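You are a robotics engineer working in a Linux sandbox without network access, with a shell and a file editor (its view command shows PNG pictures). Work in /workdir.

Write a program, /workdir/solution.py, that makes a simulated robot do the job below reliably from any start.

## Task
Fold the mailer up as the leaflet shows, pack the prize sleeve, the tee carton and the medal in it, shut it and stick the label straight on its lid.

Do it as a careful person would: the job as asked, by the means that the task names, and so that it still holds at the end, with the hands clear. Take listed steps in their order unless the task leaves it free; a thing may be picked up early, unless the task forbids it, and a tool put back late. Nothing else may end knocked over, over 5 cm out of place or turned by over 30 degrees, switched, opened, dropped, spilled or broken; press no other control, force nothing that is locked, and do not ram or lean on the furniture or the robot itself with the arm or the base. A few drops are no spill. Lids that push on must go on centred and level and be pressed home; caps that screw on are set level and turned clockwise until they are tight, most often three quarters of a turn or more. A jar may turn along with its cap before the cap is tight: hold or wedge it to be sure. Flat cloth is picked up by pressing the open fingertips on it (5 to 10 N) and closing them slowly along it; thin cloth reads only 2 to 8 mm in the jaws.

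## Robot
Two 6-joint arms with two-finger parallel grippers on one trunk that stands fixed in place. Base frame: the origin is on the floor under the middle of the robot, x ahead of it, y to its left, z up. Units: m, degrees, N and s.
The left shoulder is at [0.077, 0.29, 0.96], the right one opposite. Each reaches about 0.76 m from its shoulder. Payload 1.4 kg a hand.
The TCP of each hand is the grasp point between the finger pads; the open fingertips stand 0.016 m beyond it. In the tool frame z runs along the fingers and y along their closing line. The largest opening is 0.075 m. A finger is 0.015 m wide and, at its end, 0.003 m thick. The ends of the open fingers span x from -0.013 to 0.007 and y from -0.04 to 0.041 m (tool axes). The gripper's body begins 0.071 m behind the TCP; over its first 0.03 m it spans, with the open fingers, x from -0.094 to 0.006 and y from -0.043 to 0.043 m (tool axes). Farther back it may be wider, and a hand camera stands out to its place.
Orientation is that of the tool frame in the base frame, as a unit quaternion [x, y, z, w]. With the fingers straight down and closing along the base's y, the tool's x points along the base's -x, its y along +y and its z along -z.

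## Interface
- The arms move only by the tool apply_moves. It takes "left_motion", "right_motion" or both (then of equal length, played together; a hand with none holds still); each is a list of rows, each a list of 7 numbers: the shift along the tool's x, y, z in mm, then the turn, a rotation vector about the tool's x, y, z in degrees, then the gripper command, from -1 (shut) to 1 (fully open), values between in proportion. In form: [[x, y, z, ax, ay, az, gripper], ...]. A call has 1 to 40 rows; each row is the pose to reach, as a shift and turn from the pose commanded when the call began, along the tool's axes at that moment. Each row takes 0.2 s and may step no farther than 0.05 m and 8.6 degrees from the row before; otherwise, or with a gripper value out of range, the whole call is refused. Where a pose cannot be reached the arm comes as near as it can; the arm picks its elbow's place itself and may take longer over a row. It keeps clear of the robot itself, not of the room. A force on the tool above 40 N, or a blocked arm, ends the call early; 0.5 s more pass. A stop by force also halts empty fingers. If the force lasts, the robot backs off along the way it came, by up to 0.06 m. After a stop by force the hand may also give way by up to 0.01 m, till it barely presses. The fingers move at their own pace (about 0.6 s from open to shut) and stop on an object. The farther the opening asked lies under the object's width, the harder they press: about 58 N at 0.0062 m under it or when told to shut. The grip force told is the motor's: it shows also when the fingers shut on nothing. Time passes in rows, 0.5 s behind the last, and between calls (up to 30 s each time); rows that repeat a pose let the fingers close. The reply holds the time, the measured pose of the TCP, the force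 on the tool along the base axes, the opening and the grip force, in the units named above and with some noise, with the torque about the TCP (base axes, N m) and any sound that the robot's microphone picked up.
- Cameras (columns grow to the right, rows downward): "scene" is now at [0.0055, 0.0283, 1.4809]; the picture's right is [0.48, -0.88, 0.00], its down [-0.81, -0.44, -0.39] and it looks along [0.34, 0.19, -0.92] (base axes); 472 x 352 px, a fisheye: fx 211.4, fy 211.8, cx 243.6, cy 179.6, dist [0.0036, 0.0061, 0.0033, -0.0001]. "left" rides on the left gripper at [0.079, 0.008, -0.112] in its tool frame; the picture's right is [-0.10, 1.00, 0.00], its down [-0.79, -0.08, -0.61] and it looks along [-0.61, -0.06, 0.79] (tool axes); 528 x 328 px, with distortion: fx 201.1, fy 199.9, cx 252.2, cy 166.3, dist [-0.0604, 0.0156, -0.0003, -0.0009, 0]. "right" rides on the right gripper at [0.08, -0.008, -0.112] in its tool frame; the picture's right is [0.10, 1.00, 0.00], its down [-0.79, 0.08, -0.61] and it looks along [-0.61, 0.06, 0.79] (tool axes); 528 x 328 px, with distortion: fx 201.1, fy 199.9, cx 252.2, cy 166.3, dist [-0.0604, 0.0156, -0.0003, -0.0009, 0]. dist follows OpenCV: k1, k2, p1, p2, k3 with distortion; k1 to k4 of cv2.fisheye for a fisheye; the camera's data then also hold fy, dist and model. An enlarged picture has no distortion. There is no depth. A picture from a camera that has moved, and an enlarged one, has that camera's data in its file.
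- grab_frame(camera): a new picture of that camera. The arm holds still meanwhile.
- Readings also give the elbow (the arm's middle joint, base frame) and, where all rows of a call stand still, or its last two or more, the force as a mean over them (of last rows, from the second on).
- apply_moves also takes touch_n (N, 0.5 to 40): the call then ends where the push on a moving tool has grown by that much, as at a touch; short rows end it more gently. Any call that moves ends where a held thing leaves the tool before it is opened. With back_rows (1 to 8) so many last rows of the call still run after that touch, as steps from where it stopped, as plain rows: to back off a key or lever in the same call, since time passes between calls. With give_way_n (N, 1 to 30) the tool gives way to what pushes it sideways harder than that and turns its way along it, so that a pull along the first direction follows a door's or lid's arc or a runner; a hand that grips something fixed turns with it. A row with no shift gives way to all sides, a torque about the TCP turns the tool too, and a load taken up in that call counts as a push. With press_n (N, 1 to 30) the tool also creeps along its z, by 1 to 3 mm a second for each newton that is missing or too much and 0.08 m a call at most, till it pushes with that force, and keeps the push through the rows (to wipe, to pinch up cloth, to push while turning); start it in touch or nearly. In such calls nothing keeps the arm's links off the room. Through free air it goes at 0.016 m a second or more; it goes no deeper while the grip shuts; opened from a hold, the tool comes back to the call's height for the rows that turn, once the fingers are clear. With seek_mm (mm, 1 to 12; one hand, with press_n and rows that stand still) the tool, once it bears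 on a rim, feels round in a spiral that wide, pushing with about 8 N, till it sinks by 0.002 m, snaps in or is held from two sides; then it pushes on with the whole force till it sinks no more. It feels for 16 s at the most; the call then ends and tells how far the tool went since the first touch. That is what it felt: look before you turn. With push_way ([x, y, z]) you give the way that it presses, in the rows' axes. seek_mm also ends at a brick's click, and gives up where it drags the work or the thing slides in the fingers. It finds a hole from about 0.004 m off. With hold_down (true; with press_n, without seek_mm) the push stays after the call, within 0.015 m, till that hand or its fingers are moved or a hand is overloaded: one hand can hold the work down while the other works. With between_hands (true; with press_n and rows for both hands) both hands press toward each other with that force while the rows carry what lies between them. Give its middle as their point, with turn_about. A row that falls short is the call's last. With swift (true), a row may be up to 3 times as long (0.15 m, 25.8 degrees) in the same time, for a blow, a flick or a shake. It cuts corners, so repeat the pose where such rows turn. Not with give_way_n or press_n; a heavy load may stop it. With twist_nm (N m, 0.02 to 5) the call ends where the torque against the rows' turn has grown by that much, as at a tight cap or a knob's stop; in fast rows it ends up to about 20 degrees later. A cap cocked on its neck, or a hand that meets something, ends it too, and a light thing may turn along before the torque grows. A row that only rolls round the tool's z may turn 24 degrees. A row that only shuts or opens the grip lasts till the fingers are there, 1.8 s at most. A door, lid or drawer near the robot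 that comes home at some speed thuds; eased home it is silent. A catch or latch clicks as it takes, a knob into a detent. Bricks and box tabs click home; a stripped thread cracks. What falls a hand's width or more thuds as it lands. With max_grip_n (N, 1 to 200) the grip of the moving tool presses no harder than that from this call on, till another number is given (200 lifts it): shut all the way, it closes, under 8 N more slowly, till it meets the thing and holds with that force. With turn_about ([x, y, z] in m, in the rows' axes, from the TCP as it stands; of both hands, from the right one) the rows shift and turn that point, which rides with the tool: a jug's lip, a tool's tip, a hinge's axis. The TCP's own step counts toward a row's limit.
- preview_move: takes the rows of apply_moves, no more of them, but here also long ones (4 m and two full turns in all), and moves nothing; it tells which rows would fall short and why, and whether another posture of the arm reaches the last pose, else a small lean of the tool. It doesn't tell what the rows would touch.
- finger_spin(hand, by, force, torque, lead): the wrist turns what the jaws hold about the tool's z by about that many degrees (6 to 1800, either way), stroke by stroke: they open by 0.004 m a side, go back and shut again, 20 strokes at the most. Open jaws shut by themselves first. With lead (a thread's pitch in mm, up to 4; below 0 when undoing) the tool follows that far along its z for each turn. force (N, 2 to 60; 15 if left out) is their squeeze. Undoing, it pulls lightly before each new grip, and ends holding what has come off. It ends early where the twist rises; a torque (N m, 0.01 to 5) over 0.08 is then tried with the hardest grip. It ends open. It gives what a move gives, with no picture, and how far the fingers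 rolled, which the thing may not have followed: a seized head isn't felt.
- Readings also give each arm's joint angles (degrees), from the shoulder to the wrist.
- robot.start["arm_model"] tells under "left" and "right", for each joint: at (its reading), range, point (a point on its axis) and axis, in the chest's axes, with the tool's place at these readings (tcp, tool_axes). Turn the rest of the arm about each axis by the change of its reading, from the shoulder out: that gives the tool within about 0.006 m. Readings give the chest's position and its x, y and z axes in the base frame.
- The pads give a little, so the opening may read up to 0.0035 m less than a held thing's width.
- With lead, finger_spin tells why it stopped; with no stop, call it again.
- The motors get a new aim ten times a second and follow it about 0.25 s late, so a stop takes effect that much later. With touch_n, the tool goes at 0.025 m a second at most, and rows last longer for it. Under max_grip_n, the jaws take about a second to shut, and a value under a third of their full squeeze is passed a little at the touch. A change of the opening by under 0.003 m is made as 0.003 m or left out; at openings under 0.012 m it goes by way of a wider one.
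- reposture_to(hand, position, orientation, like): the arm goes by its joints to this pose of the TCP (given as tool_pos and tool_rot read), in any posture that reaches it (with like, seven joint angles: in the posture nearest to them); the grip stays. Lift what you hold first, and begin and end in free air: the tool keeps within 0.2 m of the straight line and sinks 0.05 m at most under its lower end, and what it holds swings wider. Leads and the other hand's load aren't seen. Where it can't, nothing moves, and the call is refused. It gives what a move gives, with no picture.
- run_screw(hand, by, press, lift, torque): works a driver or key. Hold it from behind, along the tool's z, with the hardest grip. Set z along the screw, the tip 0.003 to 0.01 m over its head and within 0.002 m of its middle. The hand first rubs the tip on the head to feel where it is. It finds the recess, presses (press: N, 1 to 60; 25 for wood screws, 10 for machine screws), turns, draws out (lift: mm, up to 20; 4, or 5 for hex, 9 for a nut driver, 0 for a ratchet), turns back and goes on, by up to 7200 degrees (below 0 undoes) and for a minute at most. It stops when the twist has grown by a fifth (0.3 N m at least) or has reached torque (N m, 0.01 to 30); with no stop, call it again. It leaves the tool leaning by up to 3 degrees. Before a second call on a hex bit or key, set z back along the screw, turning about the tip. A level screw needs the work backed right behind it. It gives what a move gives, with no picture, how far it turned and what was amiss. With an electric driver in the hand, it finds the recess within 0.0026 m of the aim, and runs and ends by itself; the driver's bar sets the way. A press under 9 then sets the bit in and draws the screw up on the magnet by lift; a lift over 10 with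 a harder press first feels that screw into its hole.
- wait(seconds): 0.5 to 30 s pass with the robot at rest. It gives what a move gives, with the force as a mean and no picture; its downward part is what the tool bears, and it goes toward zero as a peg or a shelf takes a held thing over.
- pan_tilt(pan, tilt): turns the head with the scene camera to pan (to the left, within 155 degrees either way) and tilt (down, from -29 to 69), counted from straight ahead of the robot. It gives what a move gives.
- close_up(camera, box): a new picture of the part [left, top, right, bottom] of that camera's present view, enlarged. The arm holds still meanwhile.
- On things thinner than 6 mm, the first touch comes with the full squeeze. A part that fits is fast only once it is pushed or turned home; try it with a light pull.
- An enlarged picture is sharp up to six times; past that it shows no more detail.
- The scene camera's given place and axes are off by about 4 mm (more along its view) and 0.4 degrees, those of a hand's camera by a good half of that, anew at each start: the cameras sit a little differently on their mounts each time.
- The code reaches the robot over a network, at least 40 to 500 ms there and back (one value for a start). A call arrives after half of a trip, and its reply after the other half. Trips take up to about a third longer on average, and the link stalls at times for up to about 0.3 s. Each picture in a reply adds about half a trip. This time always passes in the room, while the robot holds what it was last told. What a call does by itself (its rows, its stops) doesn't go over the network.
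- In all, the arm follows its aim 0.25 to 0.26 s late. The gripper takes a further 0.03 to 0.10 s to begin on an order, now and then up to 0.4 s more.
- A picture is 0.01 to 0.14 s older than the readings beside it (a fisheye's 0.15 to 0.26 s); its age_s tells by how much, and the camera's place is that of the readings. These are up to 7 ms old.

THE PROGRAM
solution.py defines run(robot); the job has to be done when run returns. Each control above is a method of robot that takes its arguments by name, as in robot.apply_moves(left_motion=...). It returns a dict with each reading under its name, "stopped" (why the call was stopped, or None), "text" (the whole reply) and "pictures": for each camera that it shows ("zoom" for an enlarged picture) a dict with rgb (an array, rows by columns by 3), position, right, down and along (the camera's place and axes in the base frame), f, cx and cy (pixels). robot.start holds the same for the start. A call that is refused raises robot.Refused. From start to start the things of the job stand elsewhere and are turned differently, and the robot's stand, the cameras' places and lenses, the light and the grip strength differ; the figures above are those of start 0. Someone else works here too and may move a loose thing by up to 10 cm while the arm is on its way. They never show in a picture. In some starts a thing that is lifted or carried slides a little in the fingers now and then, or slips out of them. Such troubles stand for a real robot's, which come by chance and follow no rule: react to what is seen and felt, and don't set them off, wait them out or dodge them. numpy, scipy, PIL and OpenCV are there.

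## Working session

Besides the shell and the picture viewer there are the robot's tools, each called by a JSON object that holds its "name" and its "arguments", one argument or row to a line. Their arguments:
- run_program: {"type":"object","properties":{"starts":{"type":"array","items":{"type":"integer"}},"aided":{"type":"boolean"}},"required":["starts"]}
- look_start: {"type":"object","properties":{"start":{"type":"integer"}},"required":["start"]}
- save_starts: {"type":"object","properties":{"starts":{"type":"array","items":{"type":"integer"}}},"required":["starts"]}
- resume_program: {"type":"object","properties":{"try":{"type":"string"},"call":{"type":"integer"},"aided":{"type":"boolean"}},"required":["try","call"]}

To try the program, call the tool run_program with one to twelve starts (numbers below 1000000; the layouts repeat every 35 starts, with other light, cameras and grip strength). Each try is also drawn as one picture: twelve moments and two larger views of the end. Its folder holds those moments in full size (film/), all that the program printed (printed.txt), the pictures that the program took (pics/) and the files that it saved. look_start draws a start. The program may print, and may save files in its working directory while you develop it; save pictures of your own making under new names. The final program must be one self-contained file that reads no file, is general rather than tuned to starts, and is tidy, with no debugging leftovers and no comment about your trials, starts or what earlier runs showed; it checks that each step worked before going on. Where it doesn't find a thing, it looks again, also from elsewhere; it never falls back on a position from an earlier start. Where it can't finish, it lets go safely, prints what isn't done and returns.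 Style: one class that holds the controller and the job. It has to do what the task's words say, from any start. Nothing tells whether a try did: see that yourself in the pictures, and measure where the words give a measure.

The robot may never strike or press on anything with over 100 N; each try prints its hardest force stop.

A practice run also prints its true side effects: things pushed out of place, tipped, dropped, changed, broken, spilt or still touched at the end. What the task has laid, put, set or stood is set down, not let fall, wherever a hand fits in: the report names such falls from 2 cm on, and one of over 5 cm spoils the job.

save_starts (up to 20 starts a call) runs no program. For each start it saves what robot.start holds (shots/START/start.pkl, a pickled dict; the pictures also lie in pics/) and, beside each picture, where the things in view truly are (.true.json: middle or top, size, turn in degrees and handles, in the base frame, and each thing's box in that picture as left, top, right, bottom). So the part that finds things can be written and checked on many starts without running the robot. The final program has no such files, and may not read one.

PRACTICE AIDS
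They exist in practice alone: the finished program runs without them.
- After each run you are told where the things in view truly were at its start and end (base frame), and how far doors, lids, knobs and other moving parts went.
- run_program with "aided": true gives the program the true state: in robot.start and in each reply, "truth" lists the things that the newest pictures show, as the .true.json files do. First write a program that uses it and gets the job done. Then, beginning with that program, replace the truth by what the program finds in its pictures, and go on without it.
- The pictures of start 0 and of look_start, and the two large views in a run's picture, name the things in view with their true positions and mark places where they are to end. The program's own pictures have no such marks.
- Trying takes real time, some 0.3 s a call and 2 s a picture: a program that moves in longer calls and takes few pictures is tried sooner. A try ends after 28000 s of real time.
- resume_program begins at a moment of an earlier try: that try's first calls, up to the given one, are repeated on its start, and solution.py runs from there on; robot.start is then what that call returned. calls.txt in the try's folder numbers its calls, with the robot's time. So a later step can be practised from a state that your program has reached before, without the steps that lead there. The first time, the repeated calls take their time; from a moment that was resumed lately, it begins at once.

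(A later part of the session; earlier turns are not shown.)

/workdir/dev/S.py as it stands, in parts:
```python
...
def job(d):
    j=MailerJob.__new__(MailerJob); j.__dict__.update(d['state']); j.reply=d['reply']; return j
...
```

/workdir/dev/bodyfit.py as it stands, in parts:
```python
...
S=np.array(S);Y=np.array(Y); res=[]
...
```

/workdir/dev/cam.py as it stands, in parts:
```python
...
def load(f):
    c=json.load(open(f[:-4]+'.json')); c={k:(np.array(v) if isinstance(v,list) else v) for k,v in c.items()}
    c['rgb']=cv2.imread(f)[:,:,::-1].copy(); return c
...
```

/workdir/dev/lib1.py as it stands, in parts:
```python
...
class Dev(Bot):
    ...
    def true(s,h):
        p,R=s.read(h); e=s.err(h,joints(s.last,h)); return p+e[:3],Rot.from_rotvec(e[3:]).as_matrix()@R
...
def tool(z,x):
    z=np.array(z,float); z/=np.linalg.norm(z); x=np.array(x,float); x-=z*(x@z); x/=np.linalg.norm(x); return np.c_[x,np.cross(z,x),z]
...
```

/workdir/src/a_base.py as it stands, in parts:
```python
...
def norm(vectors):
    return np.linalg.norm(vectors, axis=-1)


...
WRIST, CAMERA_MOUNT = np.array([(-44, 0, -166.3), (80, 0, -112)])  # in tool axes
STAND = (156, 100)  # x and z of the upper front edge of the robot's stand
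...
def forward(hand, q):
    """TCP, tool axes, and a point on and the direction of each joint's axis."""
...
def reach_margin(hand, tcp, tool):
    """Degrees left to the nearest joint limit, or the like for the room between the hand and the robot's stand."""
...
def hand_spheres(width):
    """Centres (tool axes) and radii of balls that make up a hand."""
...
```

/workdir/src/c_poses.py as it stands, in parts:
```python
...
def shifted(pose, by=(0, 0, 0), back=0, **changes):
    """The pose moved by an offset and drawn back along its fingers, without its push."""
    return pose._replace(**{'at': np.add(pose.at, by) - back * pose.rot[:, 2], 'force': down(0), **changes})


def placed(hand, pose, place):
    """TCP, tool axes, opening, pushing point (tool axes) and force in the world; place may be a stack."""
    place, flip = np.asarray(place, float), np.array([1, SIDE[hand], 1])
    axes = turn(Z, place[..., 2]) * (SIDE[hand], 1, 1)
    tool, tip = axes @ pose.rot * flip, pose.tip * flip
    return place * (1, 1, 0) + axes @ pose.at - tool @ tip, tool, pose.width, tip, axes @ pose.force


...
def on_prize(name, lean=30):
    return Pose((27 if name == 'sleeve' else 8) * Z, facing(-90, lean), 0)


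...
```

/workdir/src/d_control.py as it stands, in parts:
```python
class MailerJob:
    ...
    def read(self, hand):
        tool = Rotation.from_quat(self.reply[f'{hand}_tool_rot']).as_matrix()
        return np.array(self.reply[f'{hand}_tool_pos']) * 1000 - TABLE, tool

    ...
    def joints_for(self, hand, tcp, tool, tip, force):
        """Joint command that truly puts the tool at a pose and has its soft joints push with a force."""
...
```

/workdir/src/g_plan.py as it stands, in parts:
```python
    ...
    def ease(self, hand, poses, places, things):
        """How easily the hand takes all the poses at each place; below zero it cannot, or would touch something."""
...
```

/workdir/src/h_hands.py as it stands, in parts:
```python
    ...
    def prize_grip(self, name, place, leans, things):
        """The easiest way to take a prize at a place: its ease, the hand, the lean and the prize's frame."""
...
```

```bash
cd /workdir && cat src/d_control.py src/z_dev.py
```

```text
class MailerJob:
    """The arms' controller and the job. A step that goes wrong raises RuntimeError and is tried again."""

    FRICTION = np.array([0.15, 0.25, 0.3, 0.22, 0.22, 0.2])  # degrees by which each joint trails its command
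    AMPLE = 9.0  # ease beyond this is of no further use
    LEVER = np.array([1, 1, 2.5])  # mm that a unit of a place's x, y and yaw counts for

    def __init__(self, robot):
        self.robot, self.reply = robot, robot.start
        self.errors = {hand: ERROR_MEAN.copy() for hand in HANDS}
        self.sent = {hand: self.read(hand) for hand in HANDS}
        self.joints = {hand: inverse(hand, *self.sent[hand]) for hand in HANDS}
        self.aim = {hand: (*self.actual(hand), self.width(hand), np.array(TIP), np.zeros(3)) for hand in HANDS}
        self.heading = {hand: np.zeros(6) for hand in HANDS}
        self.scene, self.scene_error = None, np.zeros(6)
        self.box, self.things, self.stations, self.packed = None, {}, {}, []
        self.folds = {crease(panel, hand): 0.0 for panel in list(PANELS)[1:] for hand in HANDS}
        self.edge, self.leaflet = None, None
        self.clicked, self.flaws = False, set()

    # ------------------------------------------------------------ readings

    def call(self, control, **arguments):
        reply = getattr(self.robot, control)(**arguments)
        if 'left_tool_pos' in reply:
            self.reply = reply
        self.clicked |= bool(re.search('heard:.*click', reply['text']))
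        return reply

    def read(self, hand):
        tool = Rotation.from_quat(self.reply[f'{hand}_tool_rot']).as_matrix()
        return np.array(self.reply[f'{hand}_tool_pos']) * 1000 - TABLE, tool

    def width(self, hand):
        return self.reply[f'{hand}_width'] * 1000

    def error(self, hand, q, count=ARM_ERRORS):
        return error_basis(hand, q)[:, :count] @ self.errors[hand][:count]

    def actual(self, hand):
        tcp, tool = self.read(hand)
        error = self.error(hand, inverse(hand, tcp, tool))
        return tcp + error[:3], matrix_of(error[3:]) @ tool

    def where(self, hand, tip=TIP, place=None):
        """Where a point of the tool is, in the frame that the hand's poses are given in."""
        tcp, tool = self.actual(hand)
        point = tcp + tool @ np.multiply(tip, (1, SIDE[hand], 1))
        return to_local(self.box if place is None else place, point) * (SIDE[hand], 1, 1)

    def lag(self, hand):
        """How much higher the hand's pushing point is than it was told to be."""
        (tcp, tool), (goal, turned, _, tip, _) = self.actual(hand), self.aim[hand]
        return (tcp - goal + (tool - turned) @ tip)[2]

    def spheres(self, hand, q=None, load=()):
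        """Balls that make up the hand, its load and its arm."""
        tcp, tool, pivots, _ = forward(hand, inverse(hand, *self.actual(hand)) if q is None else q)
        centres, radii = hand_spheres(self.width(hand))
        arm = through(pivots[1:5], 50)
        girth = np.where(np.minimum(norm(arm - pivots[2]), norm(arm - pivots[4]) + 60) < 110, 65, 50)
        return np.vstack([[*centres, *load] @ tool.T + tcp, arm]), np.r_[radii, [0] * len(load), girth]

    def robot_spheres(self):
        centres, radii = (np.concatenate(part) for part in zip(*map(self.spheres, HANDS)))
        return centres, radii + np.minimum(0.15 * radii + 4, 8)

    # ------------------------------------------------------------ motion

    def joints_for(self, hand, tcp, tool, tip, force):
        """Joint command that truly puts the tool at a pose and has its soft joints push with a force."""
        q = nearest_joints(hand, tcp, tool, tip)
        for _ in range(2):
            error = self.error(hand, q)
            q = nearest_joints(hand, tcp - error[:3], matrix_of(-error[3:]) @ tool, tip)
        tcp, tool, pivots, axes = forward(hand, q)
        q += np.cross(axes, tcp + tool @ tip - pivots) @ force / STIFFNESS
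        return nearest_joints(hand, *forward(hand, q)[:2], tip)

    def rows_for(self, aims, step, swing):
        """Joint commands and openings that take each hand straight through its aims, all hands in step."""
        rows = {hand: [] for hand in aims}
        for goals in zip(*aims.values()):
            legs = {hand: (self.aim[hand], goal) for hand, goal in zip(aims, goals)}
            count = max(max(norm(b[0] - a[0]) / step, norm(vector_of(a[1].T @ b[1])) / swing, norm(b[4] - a[4]) / 6)
                        for a, b in legs.values())
            for hand, (a, b) in legs.items():
                for share in np.linspace(0, 1, int(count) + 2)[1:]:
                    tcp, _, width, tip, force = (p + (q - p) * share for p, q in zip(a, b))
                    tool = a[1] @ matrix_of(vector_of(a[1].T @ b[1]) * share)
                    rows[hand].append((self.joints_for(hand, tcp, tool, tip, force), width))
                self.aim[hand] = b
        return rows

    def motion(self, hand, rows):
        """Tool poses to send for these rows, with a lead for the joints' friction."""
        poses = []
        for q, width in rows:
            self.heading[hand] = np.clip(self.heading[hand] + (q - self.joints[hand]) * 5, -1, 1)
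            self.joints[hand] = q
            poses.append((*forward(hand, q + self.FRICTION * self.heading[hand])[:2], width))
        return poses

    def batch(self, queue):
        """As many of the queued poses as fit in a call, in steps that the robot takes: each row's index and poses."""
        rows, last = [], self.sent
        for index, poses in enumerate(zip(*queue.values())):
            legs = {hand: (*last[hand][:2], tcp - last[hand][0], vector_of(last[hand][1].T @ tool), width)
                    for hand, (tcp, tool, width) in zip(queue, poses)}
            count = 1 + int(max(max(norm(leg[2]) / 49, norm(leg[3]) / 8.5) for leg in legs.values()))
            if len(rows) + count > 40:
                break
            for share in np.linspace(0, 1, count + 1)[1:]:
                last = {hand: (tcp + shift * share, tool @ matrix_of(swing * share), width)
                        for hand, (tcp, tool, shift, swing, width) in legs.items()}
                rows.append((index, last))
        return rows

    def relative(self, hand, tcp, tool, width):
        origin, axes = self.sent[hand]
        return np.r_[(tcp - origin) @ axes, vector_of(axes.T @ tool), np.clip(width / 37.5 - 1, -1, 1)].tolist()

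    def send(self, moves, hold=0, **options):
        """Play each hand's rows in as many calls as they need, and go on after harmless stops."""
        queue, cuts = {hand: self.motion(hand, part + part[-1:] * hold) for hand, part in moves.items()}, 0
        while any(queue.values()):
            rows = self.batch(queue)
            motions = {f'{hand}_motion': [self.relative(hand, *poses[hand]) for _, poses in rows] for hand in queue}
            reply = self.call('apply_moves', **motions, **options)
            text, stop = reply['text'], reply['stopped']
            cut = re.search(r'(?:stopped in|as the arm can:) row (\d+)', text)
            index, poses = rows[min(int(cut[1]), len(rows)) - 1 if cut else -1]
            short = 1000 * max(map(float, re.findall(r'short by ([\d.]+) m', text)), default=0)
            self.sent.update({hand: pose[:2] for hand, pose in poses.items()})
            for hand in HANDS:
                unloaded = norm(self.read(hand)[0] - self.sent[hand][0]) < short + 5
                if stop or (f'{hand} hand out of reach' in text and (unloaded or short > 20)):
                    self.sent[hand] = self.read(hand)
            cuts += bool(cut or stop)
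            struck = stop and 'left the tool' not in text and not any(f'({hand} hand)' in text for hand in set(HANDS) - set(moves))
            if struck or cuts > 7 or (short > 20 and 'would meet' in text):
                raise RuntimeError(f'a move was cut short ({stop or "out of reach"})')
            queue = {hand: part[index + (not stop):] for hand, part in queue.items()}
            for hand in set(HANDS) - set(queue) if stop else ():  # a stop drops the command of the resting hand too
                queue[hand] = self.motion(hand, [(self.joints[hand], self.aim[hand][2])]) * len(queue[OTHER[hand]])

    def move(self, hand, *poses, place=None, step=30, swing=8, **options):
        """Take a hand through poses in straight lines."""
        place = self.box if place is None else place
        self.send(self.rows_for({hand: [placed(hand, pose, place) for pose in poses]}, step, swing), **options)

    def route(self, hand, goal, load):
        """A way through joint space to the goal that keeps hand and load off everything on the table."""
        start, others = inverse(hand, *self.aim[hand][:2]), self.spheres(OTHER[hand])
        other_arm = arm_points(OTHER[hand], *self.sent[OTHER[hand]])
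        card = cKDTree(outline_points(mailer_solids(self.box, self.folds))) if self.box is not None else None

        def cost(keys):
            path = through([start, *keys, goal], 4)
            tcp, tool = (np.array(part) for part in zip(*(forward(hand, q)[:2] for q in path)))
            centres, radii = (np.concatenate(part) for part in zip(*(self.spheres(hand, q, load) for q in path)))
            gaps = [centres[:, 2], self.room(centres, self.things), (norm(centres[:, None] - others[0]) - 1.35 * others[1]).min(1)]
            gaps += [card.query(centres)[0] - 4] if card else []
            crowding = np.maximum(18 + radii - np.min(gaps, 0), 0) ** 2
            margins = [reach_margin(hand, tcp, tool), arms_apart(arm_points(hand, tcp, tool), other_arm) / 3 - 8]
            return len(path) + crowding.sum() / 10 - np.minimum(margins, 0).sum() * 10

        options = [[]]
        if cost([]) > np.max(abs(goal - start)) / 4 + 8:
            ends, random = [forward(hand, q)[:2] for q in (start, goal)], np.random.default_rng(0)
            for _ in range(40):
                detour = random.uniform((-90, -40, 0), (30, 160, 140)) * (1, -SIDE[hand], 1)
                options.append([inverse(hand, tcp + detour * random.uniform(0.1, 1, 3), tool) for tcp, tool in ends])
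        return through([start, *min(options, key=cost), goal], 12)

    def adrift(self, hand):
        """In free air: whether the robot's idea of the command has parted from ours, which is then set right."""
        parted = norm(self.read(hand)[0] - self.sent[hand][0]) > 8
        if parted:
            self.sent[hand], self.aim[hand] = self.read(hand), (*self.actual(hand), *self.aim[hand][2:])
        return parted

    def travel(self, hand, pose, place=None, load=()):
        """Take a hand to a pose through free air; load holds points of what it carries, in tool axes."""
        aim = placed(hand, pose, self.box if place is None else place)
        self.adrift(hand)
        if norm(aim[0] - self.aim[hand][0]) + norm(vector_of(aim[1].T @ self.aim[hand][1])) + abs(aim[2] - self.aim[hand][2]) < 1:
            return
        path = self.route(hand, inverse(hand, *aim[:2]), load)
        self.send(self.rows_for({hand: [(*forward(hand, q)[:2], *aim[2:]) for q in path]}, 48, 8.3), hold=1,
                  max_grip_n=GENTLE if len(load) else FIRM)
        if self.adrift(hand):
            self.move(hand, pose, place=place, hold=1)

    def park(self, *hands):
        for hand in hands:
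            self.travel(hand, PARKED, ROBOT)

    def wait(self, seconds):
        self.call('wait', seconds=seconds)

    # ------------------------------------------------------------ pictures

    def camera(self, source, picture):
        """A picture with its camera's place corrected."""
        if source == 'scene':
            pivot, error = picture['position'] * 1000 - TABLE, self.scene_error
        else:
            pivot, error = self.read(source)[0], self.error(source, inverse(source, *self.read(source)), None)
        rot = matrix_of(error[3:])
        position = pivot + error[:3] + rot @ (picture['position'] * 1000 - TABLE - pivot)
        axes = {axis: rot @ picture[axis] for axis in ('right', 'down', 'along')}
        return dict(picture, position=(position + TABLE) / 1000, **axes)

    def view(self, source, points, margin, pitch=1.0):
        """A new top view around these points, from the scene camera (enlarged) or a hand's camera."""
        picture = self.scene if source == 'scene' else self.call('grab_frame', camera=source)['pictures'][source]
        camera = self.camera(source, picture)
        flat = shadow(camera['position'] * 1000 - TABLE, points)
        flat = np.clip(flat, np.min(points, 0)[:2] - 150, np.max(points, 0)[:2] + 150)
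        low, high = flat.min(0) - margin, flat.max(0) + margin
        if source == 'scene':
            pixels = project(camera, [(x, y, 0) for x in np.linspace(low[0], high[0], 3) for y in (low[1], high[1])])
            box = np.clip([pixels.min(0), pixels.max(0) + 1], 0, picture['rgb'].shape[1::-1]).astype(int)
            camera = self.camera(source, self.call('close_up', camera=source, box=box.ravel().tolist())['pictures']['zoom'])
        view = top_view(camera, (low + high) / 2, np.max(high - low) / 2, pitch, self.robot_spheres())
        return self.on_table(view) if source == 'scene' else view

    def on_table(self, view):
        """A scene view less the leaflet and the floor."""
        if self.leaflet:
            steps = np.arange(len(view.seen)) * view.pitch
            grid = np.stack(np.meshgrid(view.corner[0] + steps, view.corner[1] + steps), -1)
            view.seen[(sample(*self.leaflet, grid) < 4) | (grid[..., 0] < self.edge - 4)] = 0
        return view



# ================================================================ development only
import pickle, time, traceback, os, zlib, base64, sys
np.set_printoptions(precision=1, suppress=True, linewidth=220)
LOG = open('log.txt', 'w')
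def log(*a): print(*a, file=LOG, flush=True)
SHORT = {'front wall': 'front', 'back wall': 'back', 'lid': 'lid', 'tuck flap': 'flap'}
for _s in HANDS:
    for _k, _v in {'outer wall': 'outer', 'wall top': 'top', 'inner wall': 'inner', 'front ear': 'front ear', 'back ear': 'back ear', 'lid wing': 'wing'}.items(): SHORT[f'{_s} {_k}'] = f'{_s} {_v}'
def abbr(n): return {'front': 'F', 'back': 'B', 'lid': 'L', 'flap': 'T'}.get(n) or n[0].upper() + ''.join(w[0] for w in n.split()[1:])
class Halt(Exception): pass
class Dev(MailerJob):
    n = 0; truth = {}; index = 0; STOP = 99; TRIES = 99
    def say(self, *a): log(f'[{self.n} {self.reply["time_s"]:.0f}s]', *a)
    def call(self, control, **k):
        try: r = super().call(control, **k)
        except Exception as e:
            self.n += 1; self.say('REFUSED', str(e)[:300]); raise
        self.n += 1
        if control in ('apply_moves', 'wait'):
            for line in r['text'].split('\n'):
                key = line.split(':')[0]
                if not (key.startswith(('time_s', 'left_', 'right_', 'chest', 'head pan', 'truth', 'stops so far')) or 'joints allow' in key): self.say('  !', self.stack(), line[:200])
            with open('moves.txt', 'a') as f:
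                print(self.n, self.stack(), *(f"{h[0]} tip {self.where(h) if self.box is not None else ''} lag {self.actual(h)[0] - self.aim[h][0]} w {self.width(h):.1f} F {np.array(r[h + '_ft_force']).round()}" for h in HANDS if h + '_motion' in k or norm(self.aim[h][4])), file=f)
        if r.get('pictures') and control in ('grab_frame', 'close_up'):
            self.truth = {t['name']: t for t in r.get('truth') or []}
            pic = dict(next(iter(r['pictures'].values()))); pic['rgb'] = cv2.imencode('.png', pic['rgb'][:, :, ::-1])[1]
            with open(f'p_{self.n:04d}.pkl', 'wb') as f:
                pickle.dump(dict(source=k['camera'], control=control, picture=pic, stack=self.stack(), reply={a: b for a, b in self.reply.items() if a not in ('pictures', 'arm_model', 'text')}, truth=self.truth, state=self.state(False)), f)
        return r
    def stack(self):
        f, names = sys._getframe(), []
        while f: names.append(f.f_code.co_name); f = f.f_back
        names = [n for n in names[::-1] if hasattr(MailerJob, n) and n not in ('call', 'send', 'run', 'attempt', 'fold')]
        return '>'.join(n for n, m in zip(names, [None] + names) if n != m)
    def state(self, full=True):
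        s = {k: v for k, v in self.__dict__.items() if k not in ('robot', 'reply', 'scene', 'truth', 'leaflet', 'STOP', 'TRIES')}
        if full and self.leaflet is not None:
            v = self.leaflet[0]; s['leaflet'] = (tuple(v._replace(rgb=None, seen=None)), np.uint8(np.minimum(self.leaflet[1].round(), 255)))
            s['scene'] = dict(self.scene, rgb=np.zeros_like(self.scene['rgb']))
        return s
    def restore(self, blob):
        s = pickle.loads(zlib.decompress(base64.b64decode(blob))); s['leaflet'] = View(*s['leaflet'][0]), np.float64(s['leaflet'][1]); self.__dict__.update(s)
    def true_place(self, name, d=0):
        t = self.truth.get(name)
        return t and 'centre' in t and np.array([t['centre'][0] * 1000, t['centre'][1] * 1000, t['yaw'] + d])
    def peek(self, tag, *cams):
        for c in cams: self.call('grab_frame', camera=c)
        T0 = dict(self.truth) if cams else {}
        self.view('scene', outline_points(mailer_solids(self.box, self.folds)), 20); T0.update(self.truth); self.truth = T0
        T = {SHORT.get(n[7:]): t.get('now') for n, t in self.truth.items() if SHORT.get(n[7:])}; p = self.true_place('mailer')
        self.say('peek', tag, '' if p is None else f"off {wrap(p - self.box)} tilt {self.truth['mailer']['tilt']}", ' '.join(f'{abbr(n)}={T[n]:.0f}' for n in self.folds if abs(T.get(n, 0)) > 2.5))
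    def watch(self, doubts=None):
        self.doubts = doubts
        try: super().watch(doubts)
        finally:
            T = {SHORT.get(n[7:]): t.get('now') for n, t in self.truth.items() if SHORT.get(n[7:])}; p = self.true_place('mailer')
            self.say('watch', self.box, f'm{self.matched:.2f}', '' if p is None or self.box is None else f"err {wrap(self.box - p)} tilt {self.truth['mailer']['tilt']}",
                     ' '.join(f"{abbr(n)}={a:.0f}" + (f"({T[n]:.0f})" if n in T and abs(T[n] - a) > 2.5 else '') for n, a in self.folds.items() if max(abs(a), abs(T.get(n, 0))) > 3.5))
    def measure(self, name, near, source='scene', **lie):
        self.asked = name, near, source, lie; r = super().measure(name, near, source, **lie); p = self.true_place({'sleeve': 'prize sleeve'}.get(name, name), 0 if name == 'label' else -90)
        self.say('measure', name, source, r, '' if p is None or r is None else f"err {wrap(r - p, np.array([999, 999, 90]))}"); return r
    def check_grip(self, hand, *a): self.say('grip', self.stack(), hand, f'{self.width(hand):.1f}'); super().check_grip(hand, *a)
    def plan(self): super().plan(); self.say('plan edge', self.edge, {n: f'{p} {self.fitness(n, p)[0]:.0f}' for n, p in self.stations.items()})
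    def calibrate(self, hand): super().calibrate(hand); self.say('errors', hand, self.errors[hand] * np.r_[[1] * 6, [10] * 4, [1] * 11])
    def shift(self, name, used): self.say('SHIFT', name, self.things.get(name)); super().shift(name, used); self.say('shifted to', self.things.get(name))
    def steps(self):
        def wrapped(index, name, step):
            def go():
                if index >= self.STOP: raise Halt
                self.index = index
                with open(f'ck_{self.n:04d}.b64', 'wb') as f: f.write(base64.b64encode(zlib.compress(pickle.dumps(self.state()))))
                self.say('== STEP', index, name)
                try: return step()
                except (RuntimeError, self.robot.Refused) as e:
                    self.say('FAILED', name, ':', str(e)[:150], '/', e.__context__, [f.name for f in traceback.extract_tb(e.__traceback__)][2:]); print('retry', self.n, name, ':', str(e)[:80])
                    self.TRIES -= 1
                    if self.TRIES <= 0: raise Halt
                    raise
            return go
        return {name: wrapped(i, name, step) for i, (name, step) in enumerate(super().steps().items()) if i >= self.index}
    def run(self):
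        t = time.time()
        try: super().run()
        except Halt: print('halt at', self.index)
        except Exception: log(traceback.format_exc()); print(traceback.format_exc()[-400:])
        self.say('END real', round(time.time() - t), 'cpu', round(time.process_time()))
```

```bash
cd /workdir && W=170 dev/lg 105_start103 503 520; ls runs/105_start103 | head -20; grep -n "^51[0-3]" runs/105_start103/moves.txt | cut -c1-250
```

```text
506 watch [403.7 43.9 -81.3] m0.92 err [-1.3 0.9 0.7] F=89 B=91 L=90 T=90 Lo=88 Ro=89 Lt=81(95) Rt=83 Li=94(84) Ri=96 Lfe=88 Rfe=91 Lbe=77 Rbe=84 Lw=86 Rw=86
506 == STEP 17 laying the label on
507 watch [403.7 43.8 -81.3] m0.93 err [-1.3 0.8 0.7] F=89 B=91 L=91 T=90 Lo=88 Ro=89 Lt=81(95) Rt=83 Li=94(84) Ri=96 Lfe=88 Rfe=91 Lbe=77 Rbe=84 Lw=86 Rw=86
508 measure label scene None 
509 measure label scene [ 412.4 -255.3 -67.2] err [-0.6 0.7 -0.2]
512 ! lay_label>peel_label>move stopped in row 7 (right hand): the force on the tool passed its limit at 50 N (the readings are from after the stop); the commanded pose i
512 FAILED laying the label on : a move was cut short (stopped in row 7 (right hand): the force on the tool passed its limit at 50 N (the readings are from after the stop
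514 == STEP 17 laying the label on
515 watch [403.7 43.9 -81.3] m0.94 err [-1.3 0.9 0.7] F=89 B=91 L=92 T=90 Lo=88 Ro=89 Lt=81(95) Rt=83 Li=94(84) Ri=96 Lfe=88 Rfe=91 Lbe=77 Rbe=84 Lw=86 Rw=86
516 measure label scene None 
517 measure label scene None 
519 measure label scene None 
calls.txt
ck_0004.b64
ck_0017.b64
ck_0037.b64
ck_0057.b64
ck_0137.b64
ck_0177.b64
ck_0190.b64
ck_0225.b64
ck_0257.b64
ck_0310.b64
ck_0367.b64
ck_0392.b64
ck_0403.b64
ck_0421.b64
ck_0438.b64
ck_0454.b64
ck_0478.b64
ck_0489.b64
ck_0506.b64
361:510 lay_label>peel_label>travel r tip [312.3 -99.9  89.4] lag [ 0.5  0.9 -0.5] w 30.1 F [ 0. -0. -0.]
362:511 lay_label>peel_label>move r tip [301.6 -54.2  66.8] lag [-0.3 -0.3 -1.2] w 30.1 F [-0. -1.  1.]
363:512 lay_label>peel_label>move r tip [302.7 -55.8  77.6] lag [ 2.3  0.2 12.3] w 0.3 F [-0. -0.  1.]
364:513 let_go>release>draw_off r tip [308.4 -74.8 152.8] lag [-0.  -1.1 -0.3] w 20.1 F [ 1.  0. -1.]
```

```bash
cd /workdir && grep -n "^\[512" runs/105_start103/log.txt | cut -c1-500; sed -n '510,514p' runs/105_start103/calls.txt | cut -c1-900; for d in runs/10[0-5]_start* runs/09[0-9]_start*; do grep -h "peel_label" $d/moves.txt 2>/dev/null | sed -n '2,4p' | sed 's/.*lag/lag/' | tr '\n' ' '; echo $d; done | grep lag | cut -c1-200
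```

```text
141:[512 1227s]   ! lay_label>peel_label>move stopped in row 7 (right hand): the force on the tool passed its limit at 50 N (the readings are from after the stop); the commanded pose is now the measured one
142:[512 1227s] FAILED laying the label on : a move was cut short (stopped in row 7 (right hand): the force on the tool passed its limit at 50 N (the readings are from after the stop); the comman / None ['peel_label', 'move', 'send']
510 1221.2 s apply_moves
511 1223.6 s apply_moves
512 1226.6 s apply_moves
513 1229.0 s apply_moves
514 1233.5 s apply_moves
lag [-0.3 -0.3 -1.2] w 30.1 F [-0. -1.  1.] lag [ 2.3  0.2 12.3] w 0.3 F [-0. -0.  1.] runs/105_start103
lag [ 1.4  2.3 -0.2] w 29.9 F [0. 0. 1.] lag [3.2 2.5 2.6] w 0.2 F [0. 0. 0.] lag [ 0.5  0.9 -2.5] w 0.2 F [-0.  1. -1.] runs/105_start105
lag [-2.7  3.  -3. ] w 30.4 F [-0.  0.  1.] lag [-1.1  2.2  0.5] w 30.4 F [-2. -0.  1.] lag [-1.   3.2  5. ] w 0.4 F [-2. -1.  2.] runs/105_start115
lag [ 0.4  0.1 -1.1] w 29.6 F [-1. -0.  0.] lag [ 1.  -1.2  4.1] w 0.2 F [-1. -1.  2.] lag [-0.1 -0.9 -1.6] w 0.2 F [ 0.  0. -1.] runs/105_start116
lag [1.6 1.3 5.6] w 29.9 F [-1.  0.  0.] lag [0.6 1.7 4. ] w 0.2 F [-0. -0.  1.] lag [1.7 1.  3.6] w 0.2 F [ 0. -0. -0.] runs/105_start131
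lag [-2.6  0.1 -3. ] w 30.2 F [-2.  0.  0.] lag [-1.6 -1.8  5.1] w 0.3 F [-1.  1.  2.] lag [-1.1 -0.6 -5.5] w 0.3 F [-1. -0. -1.] runs/105_start133
lag [ 1.  -0.   0.4] w 30.1 F [-1.  0. -0.] lag [ 0.2 -0.5  3.4] w 0.2 F [-2. -0.  2.] lag [-1.   0.2 -1.4] w 0.2 F [-0.  0. -0.] runs/098_start70
lag [-0.8 -1.1  1.4] w 30.1 F [-1.  0.  1.] lag [-0.  -1.5  4.4] w 0.3 F [ 0. -0.  0.] lag [-1.9 -1.7 -2.1] w 0.2 F [-0.  0. -1.] runs/098_start71
lag [ 0.8 -0.5  2. ] w 30.3 F [-1.  1.  1.] lag [-0.7 -1.6  5.3] w 0.3 F [2. 1. 2.] lag [ 1.2 -0.2 -0.2] w 0.3 F [-0.  1. -1.] runs/098_start90
lag [-2.4 -1.1 -0.6] w 29.5 F [-0. -2.  0.] lag [-1.7 -3.7  6.1] w 0.2 F [-0. -0.  2.] lag [-1.  -0.2 -4. ] w 0.2 F [-1.  0. -1.] runs/098_start98
```

```bash
cd /workdir && grep -n "SIZES =" -A3 src/a_base.py; grep -n "def find_block" -A16 src/f_look.py; ls runs/105_start103/film runs/105_start103/*.png 2>/dev/null | head -30; python3 - <<'E'
import json,glob
for f in glob.glob('shots/33/pics/*scene*.true.json'):
    d=json.load(open(f))
    for t in (d if isinstance(d,list) else d.get('things',d)):
        if 'label' in t['name'] or 'block' in t['name']: print(t)
E
```

```text
215:SIZES = {'sleeve': (43, 88, 43), 'tee carton': (40, 76, 18), 'medal': (50, 50, 18), 'block': (84, 104, 64),
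216-         'open box': (245, 125, 205), 'shut box': (170, 102, 60)}
217-PRIZES = ('sleeve', 'tee carton', 'medal')
218-LABEL = np.array([(28, -36, 0), (28, 36, 0), (-28, 36, 0), (-28, -36, 0)])
44:    def find_block(self):
45-        """Measure the label and the block that it lies on; the label's free end is its frame's -y."""
46-        if 'block' in self.things:
47-            self.things['label'] = np.r_[to_world(self.things['block'], -BLOCK_BEHIND_LABEL)[:2], self.things['block'][2]]
48-        try:
49-            label = self.find('label')
50-        finally:
51-            self.things.pop('label', None)
52-        label[2] = wrap(label[2] + 90, 180) - 90
53-        self.things['block'] = np.r_[to_world(label, BLOCK_BEHIND_LABEL)[:2], label[2]]
54-        return label
55-
56-    def watch(self, doubts=None):
57-        """Measure the mailer's place and folds; doubts give a range for each fold that is not known roughly."""
58-        names = list(self.folds)
59-
60-        def solids(values):
runs/105_start103/film.png

runs/105_start103/film:
00_0s.png
01_57s.png
02_105s.png
03_197s.png
04_397s.png
05_536s.png
06_729s.png
07_877s.png
08_1024s.png
09_1235s.png
10_1238s.png
11_1240s.png
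{'name': 'label', 'centre': [0.413, -0.256, 0.804], 'size': [0.056, 0.072, 0.0], 'yaw': -67.0, 'tilt': 0, 'foot_top_z': [0.804, 0.805], 'box': [297, 132, 313, 151]}
```

```bash
cd /workdir && grep -n "BLOCK_BEHIND_LABEL =" src/*.py; ls dev; python3 - <<'E'
from PIL import Image
a=Image.open('runs/105_start103/film/09_1235s.png'); print(a.size)
E
```

```text
src/a_base.py:220:BLOCK_BEHIND_LABEL = 15 * Y  # the block's size includes the label's free end
S.py
U.py
armfit.py
bodyfit.py
cal12.py
cam.py
dry.py
dry2.py
dry3.py
e1.py
e10.py
e11.py
e12.py
e13.py
e14.py
e15.py
e16.py
e17.py
e18.py
e19.py
e2.py
e20.py
e21.py
e22.py
e23.py
e24.py
e25.py
e26.py
e27.py
e28.py
e29.py
e3.py
e30.py
e31.py
e32.py
e33.py
e34.py
e35.py
e36.py
e37.py
e38.py
e39.py
e4.py
e40.py
e41.py
e42.py
e43.py
e43d.py
e44.py
e45.py
e46.py
e5.py
e6.py
e7.py
e8.py
e9.py
ed.py
ev
fitarm.py
fitarm2.py
fitarm3.py
fitarm4.py
keep
kfit.py
kin.py
kin2.py
ks.py
lagfit.py
lay.py
lay2.py
lg
lib0.py
lib1.py
lib2.py
lid
mk
mk2
mkcal.py
model.py
mont.py
o1.py
olddef
pairs.py
pk
pnp.py
pnp12.pkl
pnp14.pkl
pnp18.pkl
q1.py
q2.py
selffit.py
selffit2.py
selffit3.py
selffit4.py
selffit5.py
show.py
spy.py
t_app.py
t_find.py
t_find35.py
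t_kin.py
t_meas.py
t_plan.py
t_watch.py
track.py
(640, 400)
```

View /workdir/runs/105_start103/film/09_1235s.png

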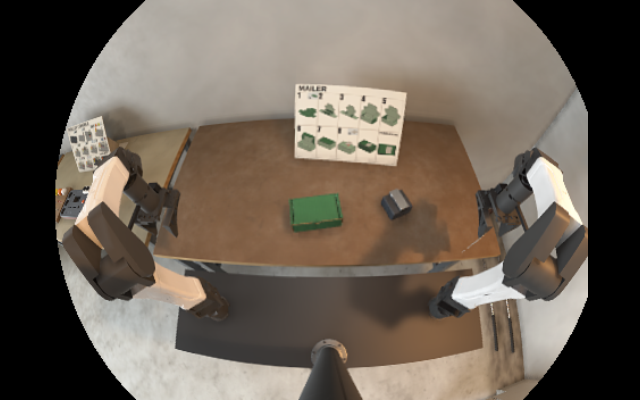

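```bash
cd /workdir && python3 - <<'E'
import pickle,cv2,numpy as np
ims=[]
for f in ['runs/105_start103/p_0509.pkl','runs/105_start103/p_0517.pkl']:
    d=pickle.load(open(f,'rb')); im=cv2.imdecode(d['picture']['rgb'],1); ims.append(cv2.resize(im,(500,int(500*im.shape[0]/im.shape[1]))))
h=min(i.shape[0] for i in ims); cv2.imwrite('/tmp/a.png',np.hstack([i[:h] for i in ims]))
E
grep -l "peel" runs/0[3-6]*/log.txt 2>/dev/null | head
```

```text
runs/068_start12/log.txt
```

View /tmp/a.png

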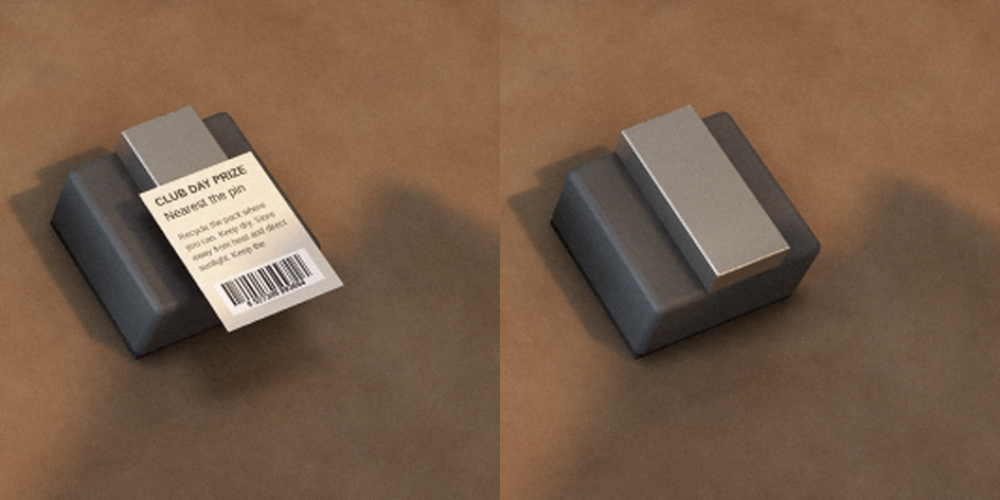

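```bash
cd /workdir && W=200 dev/lg 105_start108 410 421; grep -E "^(41[4-9]|42[5-9]) " runs/105_start108/moves.txt | cut -c1-200; grep -n "def reach_margin" -A32 src/a_base.py; grep -n "def arm_points" -A22 src/a_base.py; grep -n "^STAND\|^TRUNK\|^BODY" src/a_base.py
```

```text
410 == STEP 12 packing the medal
411 watch [422.2 101.8 -91.1] m0.86 err [ 4.2 1.8 -0.1] F=89 B=90 Lo=89 Ro=88 Lt=85(82) Rt=84 Li=95 Ri=95 Lfe=86(89) Rfe=86 Lbe=81(89) Rbe=82 Lw=6
414 measure medal scene [ 252.2 -309.6 -154.7] err [ 2.2 5.4 -0.7]
416 measure medal right [ 253.5 -311.9 -154.2] err [ 3.5 3.1 -0.2]
417 ! pack>pick>move right (row 3: the arm would meet the robot's body; short by 0.004 m and 0.0 degrees)
418 ! pack>pick>move right (row 1: the arm would meet the robot's body; short by 0.019 m and 1.0 degrees)
419 ! pack>pick>move right (row 1: the arm would meet the robot's body; short by 0.029 m and 2.0 degrees)
419 FAILED packing the medal : a move was cut short (out of reach)
421 == STEP 12 packing the medal
415 pack>pick>travel r tip [ 392.6 -172.3   80.5] lag [ 0.9 -1.2  2.5] w 75.2 F [ 1. -1.  0.]
417 pack>pick>move r tip [ 407.2 -164.    53.3] lag [-2.9  8.6 45.3] w 75.2 F [-0.  0.  0.]
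418 pack>pick>move r tip [ 407.1 -164.    53.4] lag [-2.9  8.7 45.4] w 75.2 F [-0.  1.  1.]
419 pack>pick>move r tip [ 407.1 -164.    53.4] lag [-2.9  8.7 45.4] w 75.2 F [0. 1. 0.]
426 pack>pick>travel r tip [ 392.6 -175.    77.1] lag [-1.2 -0.9 -0.9] w 75.2 F [ 1. -0. -0.]
428 pack>pick>move r tip [ 405.4 -169.1   55.3] lag [-7.6 10.7 47.3] w 75.2 F [ 0. -1.  1.]
429 pack>pick>move r tip [ 405.6 -169.    55.4] lag [-7.5 10.5 47.4] w 75.2 F [ 0. -0.  0.]
124:def reach_margin(hand, tcp, tool):
125-    """Degrees left to the nearest joint limit, or the like for the room between the hand and the robot's stand."""
126-    q = inverse(hand, tcp, tool)
127-    margin = np.minimum(q - JOINT_RANGE[0], JOINT_RANGE[1] - q).min(-1)
128-    for centre, radius in ((WRIST, 52), (WRIST + 90 * Z, 63), (CAMERA_MOUNT, 30), (0 * Z, 30)):
129-        beyond = (tcp + tool @ centre)[..., ::2] - STAND
130-        margin = np.minimum(margin, (norm(np.maximum(beyond, 0)) - radius) / 3)
131-    return margin
132-
133-
134-def nearest_joints(hand, tcp, tool, tip):
135-    """Joint angles within their ranges; at a limit the tool leans, but its tip keeps its place."""
136-    q, limits = inverse(hand, tcp, tool), JOINT_RANGE + [[1], [-1]]
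137-    for _ in range(4 * (q != np.clip(q, *limits)).any()):
138-        q = np.clip(q, *limits)
139-        at, rot, pivots, axes = forward(hand, q)
140-        slopes = np.c_[np.radians(np.cross(axes, at + rot @ tip - pivots)), axes / 3].T
141-        q += lsq_linear(slopes, np.r_[tcp - at + (tool - rot) @ tip, vector_of(tool @ rot.T) / 3], np.clip(limits - q, -9, 9)).x
142-    return q
143-
144-
145-def arm_points(hand, tcp, tool, push=0):
146-    """Points from the middle of the upper arm to the wrist, as they are commanded for a downward push."""
147-    q = inverse(hand, tcp, tool)
148-    plane, pitches = turn(Z, SIDE[hand] * q[..., 0]), np.cumsum(q[..., 1:4], -1) - (0, atan(60, 245), 0)
149-    shoulder, spans = (60, -300 * SIDE[hand], 220) + 20 * plane[..., 0], (264, 252, 74) * sin(pitches)
150-    levers = np.sum((tcp - shoulder) * plane[..., 0], -1, keepdims=True) - np.cumsum(spans, -1) + spans
151-    links = plane[..., None, :, :] @ turn(Y, pitches + np.cumsum(push * levers / STIFFNESS[1:4], -1)) @ Z
152-    lengths = np.clip(np.subtract.outer([134, 199, 264, 356, 446, 516, 553, 590], [0, 264, 516]), 0, (264, 252, 74))
153-    return shoulder[..., None, :] + lengths @ links
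154-
155-
156-def arms_apart(one, other):
145:def arm_points(hand, tcp, tool, push=0):
146-    """Points from the middle of the upper arm to the wrist, as they are commanded for a downward push."""
147-    q = inverse(hand, tcp, tool)
148-    plane, pitches = turn(Z, SIDE[hand] * q[..., 0]), np.cumsum(q[..., 1:4], -1) - (0, atan(60, 245), 0)
149-    shoulder, spans = (60, -300 * SIDE[hand], 220) + 20 * plane[..., 0], (264, 252, 74) * sin(pitches)
150-    levers = np.sum((tcp - shoulder) * plane[..., 0], -1, keepdims=True) - np.cumsum(spans, -1) + spans
151-    links = plane[..., None, :, :] @ turn(Y, pitches + np.cumsum(push * levers / STIFFNESS[1:4], -1)) @ Z
152-    lengths = np.clip(np.subtract.outer([134, 199, 264, 356, 446, 516, 553, 590], [0, 264, 516]), 0, (264, 252, 74))
153-    return shoulder[..., None, :] + lengths @ links
154-
155-
156-def arms_apart(one, other):
157-    """The room between two arms' points beyond what the robot insists on."""
158-    return (norm(one[..., None, :] - other[..., None, :, :]) - ARM_GUARD).min((-2, -1))
159-
160-
161-def error_basis(hand, q):
162-    """True less read tool pose (shift, turn) for a unit of each joint offset, sag, base and camera error."""
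163-    tcp, tool, pivots, axes = forward(hand, q)
164-
165-    def twist(axis, point):
166-        return np.r_[np.radians(np.cross(axis, tcp - point)), axis]
167-
86:STAND = (156, 100)  # x and z of the upper front edge of the robot's stand
```

```bash
cd /workdir && cat dev/S.py | head -40; sed -n '75,123p' src/a_base.py; grep -n "def hand_spheres" -A16 src/a_base.py; grep -h "robot's body" runs/09[0-9]_*/log.txt runs/10*/log.txt | awk '{print $4,$5}' | sort | uniq -c
```

```text
import glob,pickle,json,os,sys
_src=''.join(open(f).read() for f in sorted(glob.glob('/workdir/src/[a-w]_*.py')))
exec(compile(_src,'src','exec'))
np.set_printoptions(precision=1,suppress=True,linewidth=200)
def load(f):
    d=pickle.load(open(f,'rb')); d['picture']['rgb']=cv2.imdecode(d['picture']['rgb'],1)[:,:,::-1].copy(); return d
def job(d):
    j=MailerJob.__new__(MailerJob); j.__dict__.update(d['state']); j.reply=d['reply']; return j
def save(name,imgs,cols=4,size=300):
    imgs=[cv2.resize(np.uint8(np.clip(i if i.ndim==3 else np.dstack([i*255]*3),0,255)),(size,size),interpolation=cv2.INTER_AREA if len(i)>size else cv2.INTER_LINEAR) for i in imgs]
    while len(imgs)%cols: imgs.append(imgs[0]*0)
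    cv2.imwrite(name,np.vstack([np.hstack(imgs[i:i+cols]) for i in range(0,len(imgs),cols)])[:,:,::-1])
    """Values that lead from the first key through the others, no more than a step apart."""
    keys = np.array(keys, float)
    return [value for a, b in zip(keys, keys[1:]) for value in np.linspace(a, b, int(np.max(abs(b - a)) / step) + 2)[1:]]


# ---------------------------------------------------------------- the arms

JOINT_RANGE = np.array([[-148, -88, 20, -88, 2, -118], [173, 118, 162, 88, 178, 118]])
STIFFNESS = np.radians([80, 80, 80, 10, 10, 10]) * 1000  # N mm a degree
LINK_WEIGHTS = 9.81 * np.array([1.2, 0.9, 0.45, 0.4, 0.7])
WRIST, CAMERA_MOUNT = np.array([(-44, 0, -166.3), (80, 0, -112)])  # in tool axes
STAND = (156, 100)  # x and z of the upper front edge of the robot's stand
ARM_GUARD = np.add.outer(*[[52, 60, 74, 45, 57, 40, 55, 80]] * 2)  # the robot keeps the two arms' points so far apart
ARM_GUARD[5:, 5:] -= 45  # the wrists are kept apart by the poses themselves
ARM_ERRORS = 15  # the entries of the error model that concern the fingers; the rest concern the camera
ERROR_MEAN = np.r_[[0] * 6, 0.08, 0.12, 0.6, 1.1, [0] * 11]
ERROR_SPREAD = np.r_[[2] * 6, 0.06, 0.08, 0.6, 0.8, 7, 7, 4, 0.4, 0.8, [3] * 3, [0.3] * 3]


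def forward(hand, q):
    """TCP, tool axes, and a point on and the direction of each joint's axis."""
    s = SIDE[hand]
    pivots = np.array([(60, 220), (80, 220), (80, 484), (325, 544), (399, 544), (399, 544), (565.3, 500)])
    pivots = np.insert(pivots, 1, -300 * s, axis=1)
    axes, tool = np.array([Z * s, Y, Y, Y, -Z * s, X * s]), turn(Y, 90)
    for i, angle in enumerate(q - np.array([0, 0, 90, 0, 90, 0])):
        rot = turn(axes[i], angle)
        pivots[i:], axes[i:], tool = (pivots[i:] - pivots[i]) @ rot.T + pivots[i], axes[i:] @ rot.T, rot @ tool
    return pivots[6], tool, pivots[:6], axes


def inverse(hand, tcp, tool):
    """Joint angles for a tool pose, or a stack of them; a pose too far off gives an elbow out of range."""
    s, upper, fore = SIDE[hand], 264, np.hypot(245, 60)
    wrist = tcp + tool @ WRIST - (60, -300 * s, 220)
    azimuth = atan(wrist[..., 1], wrist[..., 0])
    local = turn(Z, -azimuth) @ tool
    yaw = np.degrees(np.arcsin(np.clip(local[..., 1, 2], -1, 1)))
    pitch = atan(-local[..., 2, 2], local[..., 0, 2])
    out, up = norm(wrist[..., :2]) - 20 - 74 * cos(pitch), wrist[..., 2] + 74 * sin(pitch)
    stretch = (out ** 2 + up ** 2 - upper ** 2 - fore ** 2) / (2 * upper * fore)
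    bend = np.degrees(np.arccos(np.clip(stretch, -1, 1))) - 100 * np.maximum(stretch - 1, 0)
    shoulder = atan(out, up) - atan(fore * sin(bend), upper + fore * cos(bend))
    elbow = bend + atan(60, 245)
    rest = turn(Z, -yaw) @ turn(Y, -pitch) @ local
    return np.stack([s * azimuth, shoulder, elbow, wrap(pitch - shoulder - elbow + 90), 90 - s * yaw,
                     s * atan(rest[..., 2, 1], rest[..., 1, 1])], -1)


177:def hand_spheres(width):
178-    """Centres (tool axes) and radii of balls that make up a hand."""
179-    fingers = [(x, s * (width / 2 + r / 2), 16 - back, r) for s in (-1, 1)
180-               for back, r in ((5, 7), (20, 9), (40, 13), (64, 18)) for x in (7 - r / 2, r / 2 - 13 - 0.7 * back)]
181-    body = [(x, y, -90, 26) for x in (-74, -44, -14) for y in (-22, 22)] + [(-44, 0, z, 40) for z in (-130, -166, -200)]
182-    balls = np.array(fingers + body + [(18, 0, -126, 15), (44, 0, -126, 15), (84, 0, -118, 30)])
183-    return balls[:, :3], balls[:, 3]
184-
185-
186-# ---------------------------------------------------------------- the things
187-
188-CARD = 2.7
189-EAR = [(80, 52), (88, 54.5), (124, 55.5), (124, 88), (99.5, 102.5), (80, 104)]
190-FLAP = [(66.5, 200.6), (66.5, 228), (64.5, 238), (59.5, 245), (52, 250), (43, 251.5)]
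191-FRONT = [(0, -96), (7, -98.5), (10.5, -106), (80, -106), (80, -104), (80, -52), (80, -49)]
192-BACK = [(80, 49), (80, 52), (80, 104), (80, 106.3), (72, 106.3)]
193-LID = [(72, 106.3), (72, 108), (72, 194), (72, 200.6), (66.5, 200.6)]
      1 calibrate>travel right
      1 fold_front>lift>approach>travel left
      9 pack>pick>move right
```

```bash
cd /workdir && cat > /tmp/b1.py <<'E'
exec(open('dev/S.py').read())
d=load('runs/105_start108/p_0416.pkl'); j=job(d); j.leaflet=None
print(j.things, j.edge)
g=j.prize_grip('medal', j.things['medal'], [30], {**j.things,'open box':j.box}); print(g)
_,hand,lean,frame=g
for up in (75,60,47,30,15,0):
    p=shifted(on_prize('medal',lean),up*Z,width=74); a=placed(hand,p,frame)
    q=j.joints_for(hand,a[0],a[1],a[3],a[4]); tcp,tool,piv,_=forward(hand,q)
    c,r=hand_spheres(74); w=tcp+c@tool.T; gap=norm(np.maximum(w[:,::2]-STAND,0))-r
    print(up,'true',a[0],'cmd',tcp,'q',q,'margin true %.1f cmd %.1f'%(reach_margin(hand,a[0],a[1]),reach_margin(hand,tcp,tool)),'hand gap %.0f'%gap.min(),c[gap.argmin()], 'wrist',tcp+tool@WRIST)
for f in np.add(frame,np.outer(range(0,360,90),Z)):
    print(f,[j.ease(hand,[shifted(on_prize('medal',l),width=74)],f,{}) for l in (0,15,30,45)])
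E
python3 /tmp/b1.py; cat dev/bodyfit.py | head -40
```

```text
{'medal': array([ 252.2, -309.6, -154.7]), 'block': array([ 418.3, -300.6,  -83.6])} 195.0
(np.float64(2.3303872371007306), 'right', 30, array([ 252.2, -309.6, -154.7]))
75 true [ 248.8 -302.4   96.9] cmd [ 246.7 -303.8  100.9] q [ 13.5 -19.  154.2  34.8 120.4  76.6] margin true 10.3 cmd 7.8 hand gap 35 [  84.    0. -118.] wrist [ 217.5 -262.3  265.2]
60 true [ 248.8 -302.4   81.9] cmd [ 246.3 -303.6   85.8] q [ 13.5 -16.2 156.6  29.6 120.4  76.7] margin true 8.2 cmd 5.4 hand gap 22 [  84.    0. -118.] wrist [ 217.2 -262.1  250.2]
47 true [ 248.8 -302.4   68.9] cmd [ 245.9 -303.5   72.7] q [ 13.6 -13.2 158.4  24.9 120.4  76.8] margin true 5.7 cmd 3.6 hand gap 12 [  84.    0. -118.] wrist [ 216.8 -262.   237.1]
30 true [ 248.8 -302.4   51.9] cmd [ 245.4 -303.3   55.6] q [ 13.7  -8.7 160.6  18.2 120.4  76.9] margin true 3.4 cmd 1.4 hand gap 2 [  84.    0. -118.] wrist [ 216.4 -261.9  220. ]
15 true [ 248.8 -302.4   36.9] cmd [ 245.3 -303.    40.2] q [ 14.   -2.6 161.   13.3 120.6  77.6] margin true 3.1 cmd 1.0 hand gap 2 [  84.    0. -118.] wrist [ 219.8 -260.3  204.9]
0 true [ 248.8 -302.4   21.9] cmd [ 245.1 -302.7   24.8] q [ 14.3   3.6 161.    8.6 120.8  78.4] margin true 2.0 cmd 1.0 hand gap 4 [  84.    0. -118.] wrist [ 223.  -258.6  189.6]
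[ 252.2 -309.6 -154.7] [array([9.]), array([6.3]), array([2.]), array([1.1])]
[ 252.2 -309.6  -64.7] [array([4.4]), array([-6.4]), array([-10.]), array([-19.1])]
[ 252.2 -309.6   25.3] [array([4.8]), array([-2.2]), array([-16.4]), array([-29.5])]
[ 252.2 -309.6  115.3] [array([-26.1]), array([-35.3]), array([-42.5]), array([-48.5])]
import os,sys,glob; os.chdir('/tmp')
for f in('lib0','kin2'): exec(open(f'/workdir/dev/{f}.py').read())
P=pickle.load(open('/workdir/runs/029_start12/prev.pkl','rb')); S=[];Y=[]
for p,R,t in P:
    if 'row 1' in t or ('body' not in t and 'every' not in t): continue
    q=ik('right',p,R); _,_,Ps,As=fk('right',q,True); u=np.linspace(0,1,8)[:,None]
    S.append(np.vstack([Ps[2]+(Ps[3]-Ps[2])*u,Ps[3]+(Ps[4]-Ps[3])*u,Ps[4]+R[:,2]*0.09*u])); Y.append('body' in t)
S=np.array(S);Y=np.array(Y); res=[]
for a in np.arange(0,.2,.01):
 for b in np.arange(0,.25,.01):
  for zt in np.arange(.8,1.15,.02):
    d=np.linalg.norm(np.maximum(np.stack([S[...,0]-a,abs(S[...,1])-b,S[...,2]-zt],-1),0),axis=-1).min(1)
    o=np.argsort(d); e=np.cumsum(~Y[o])+Y.sum()-np.cumsum(Y[o]); k=e.argmin(); res.append((e[k],a,b,zt,d[o][k]))
res.sort(); print(len(Y),Y.sum()); [print(np.round(r,3).tolist()) for r in res[:8]]
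```

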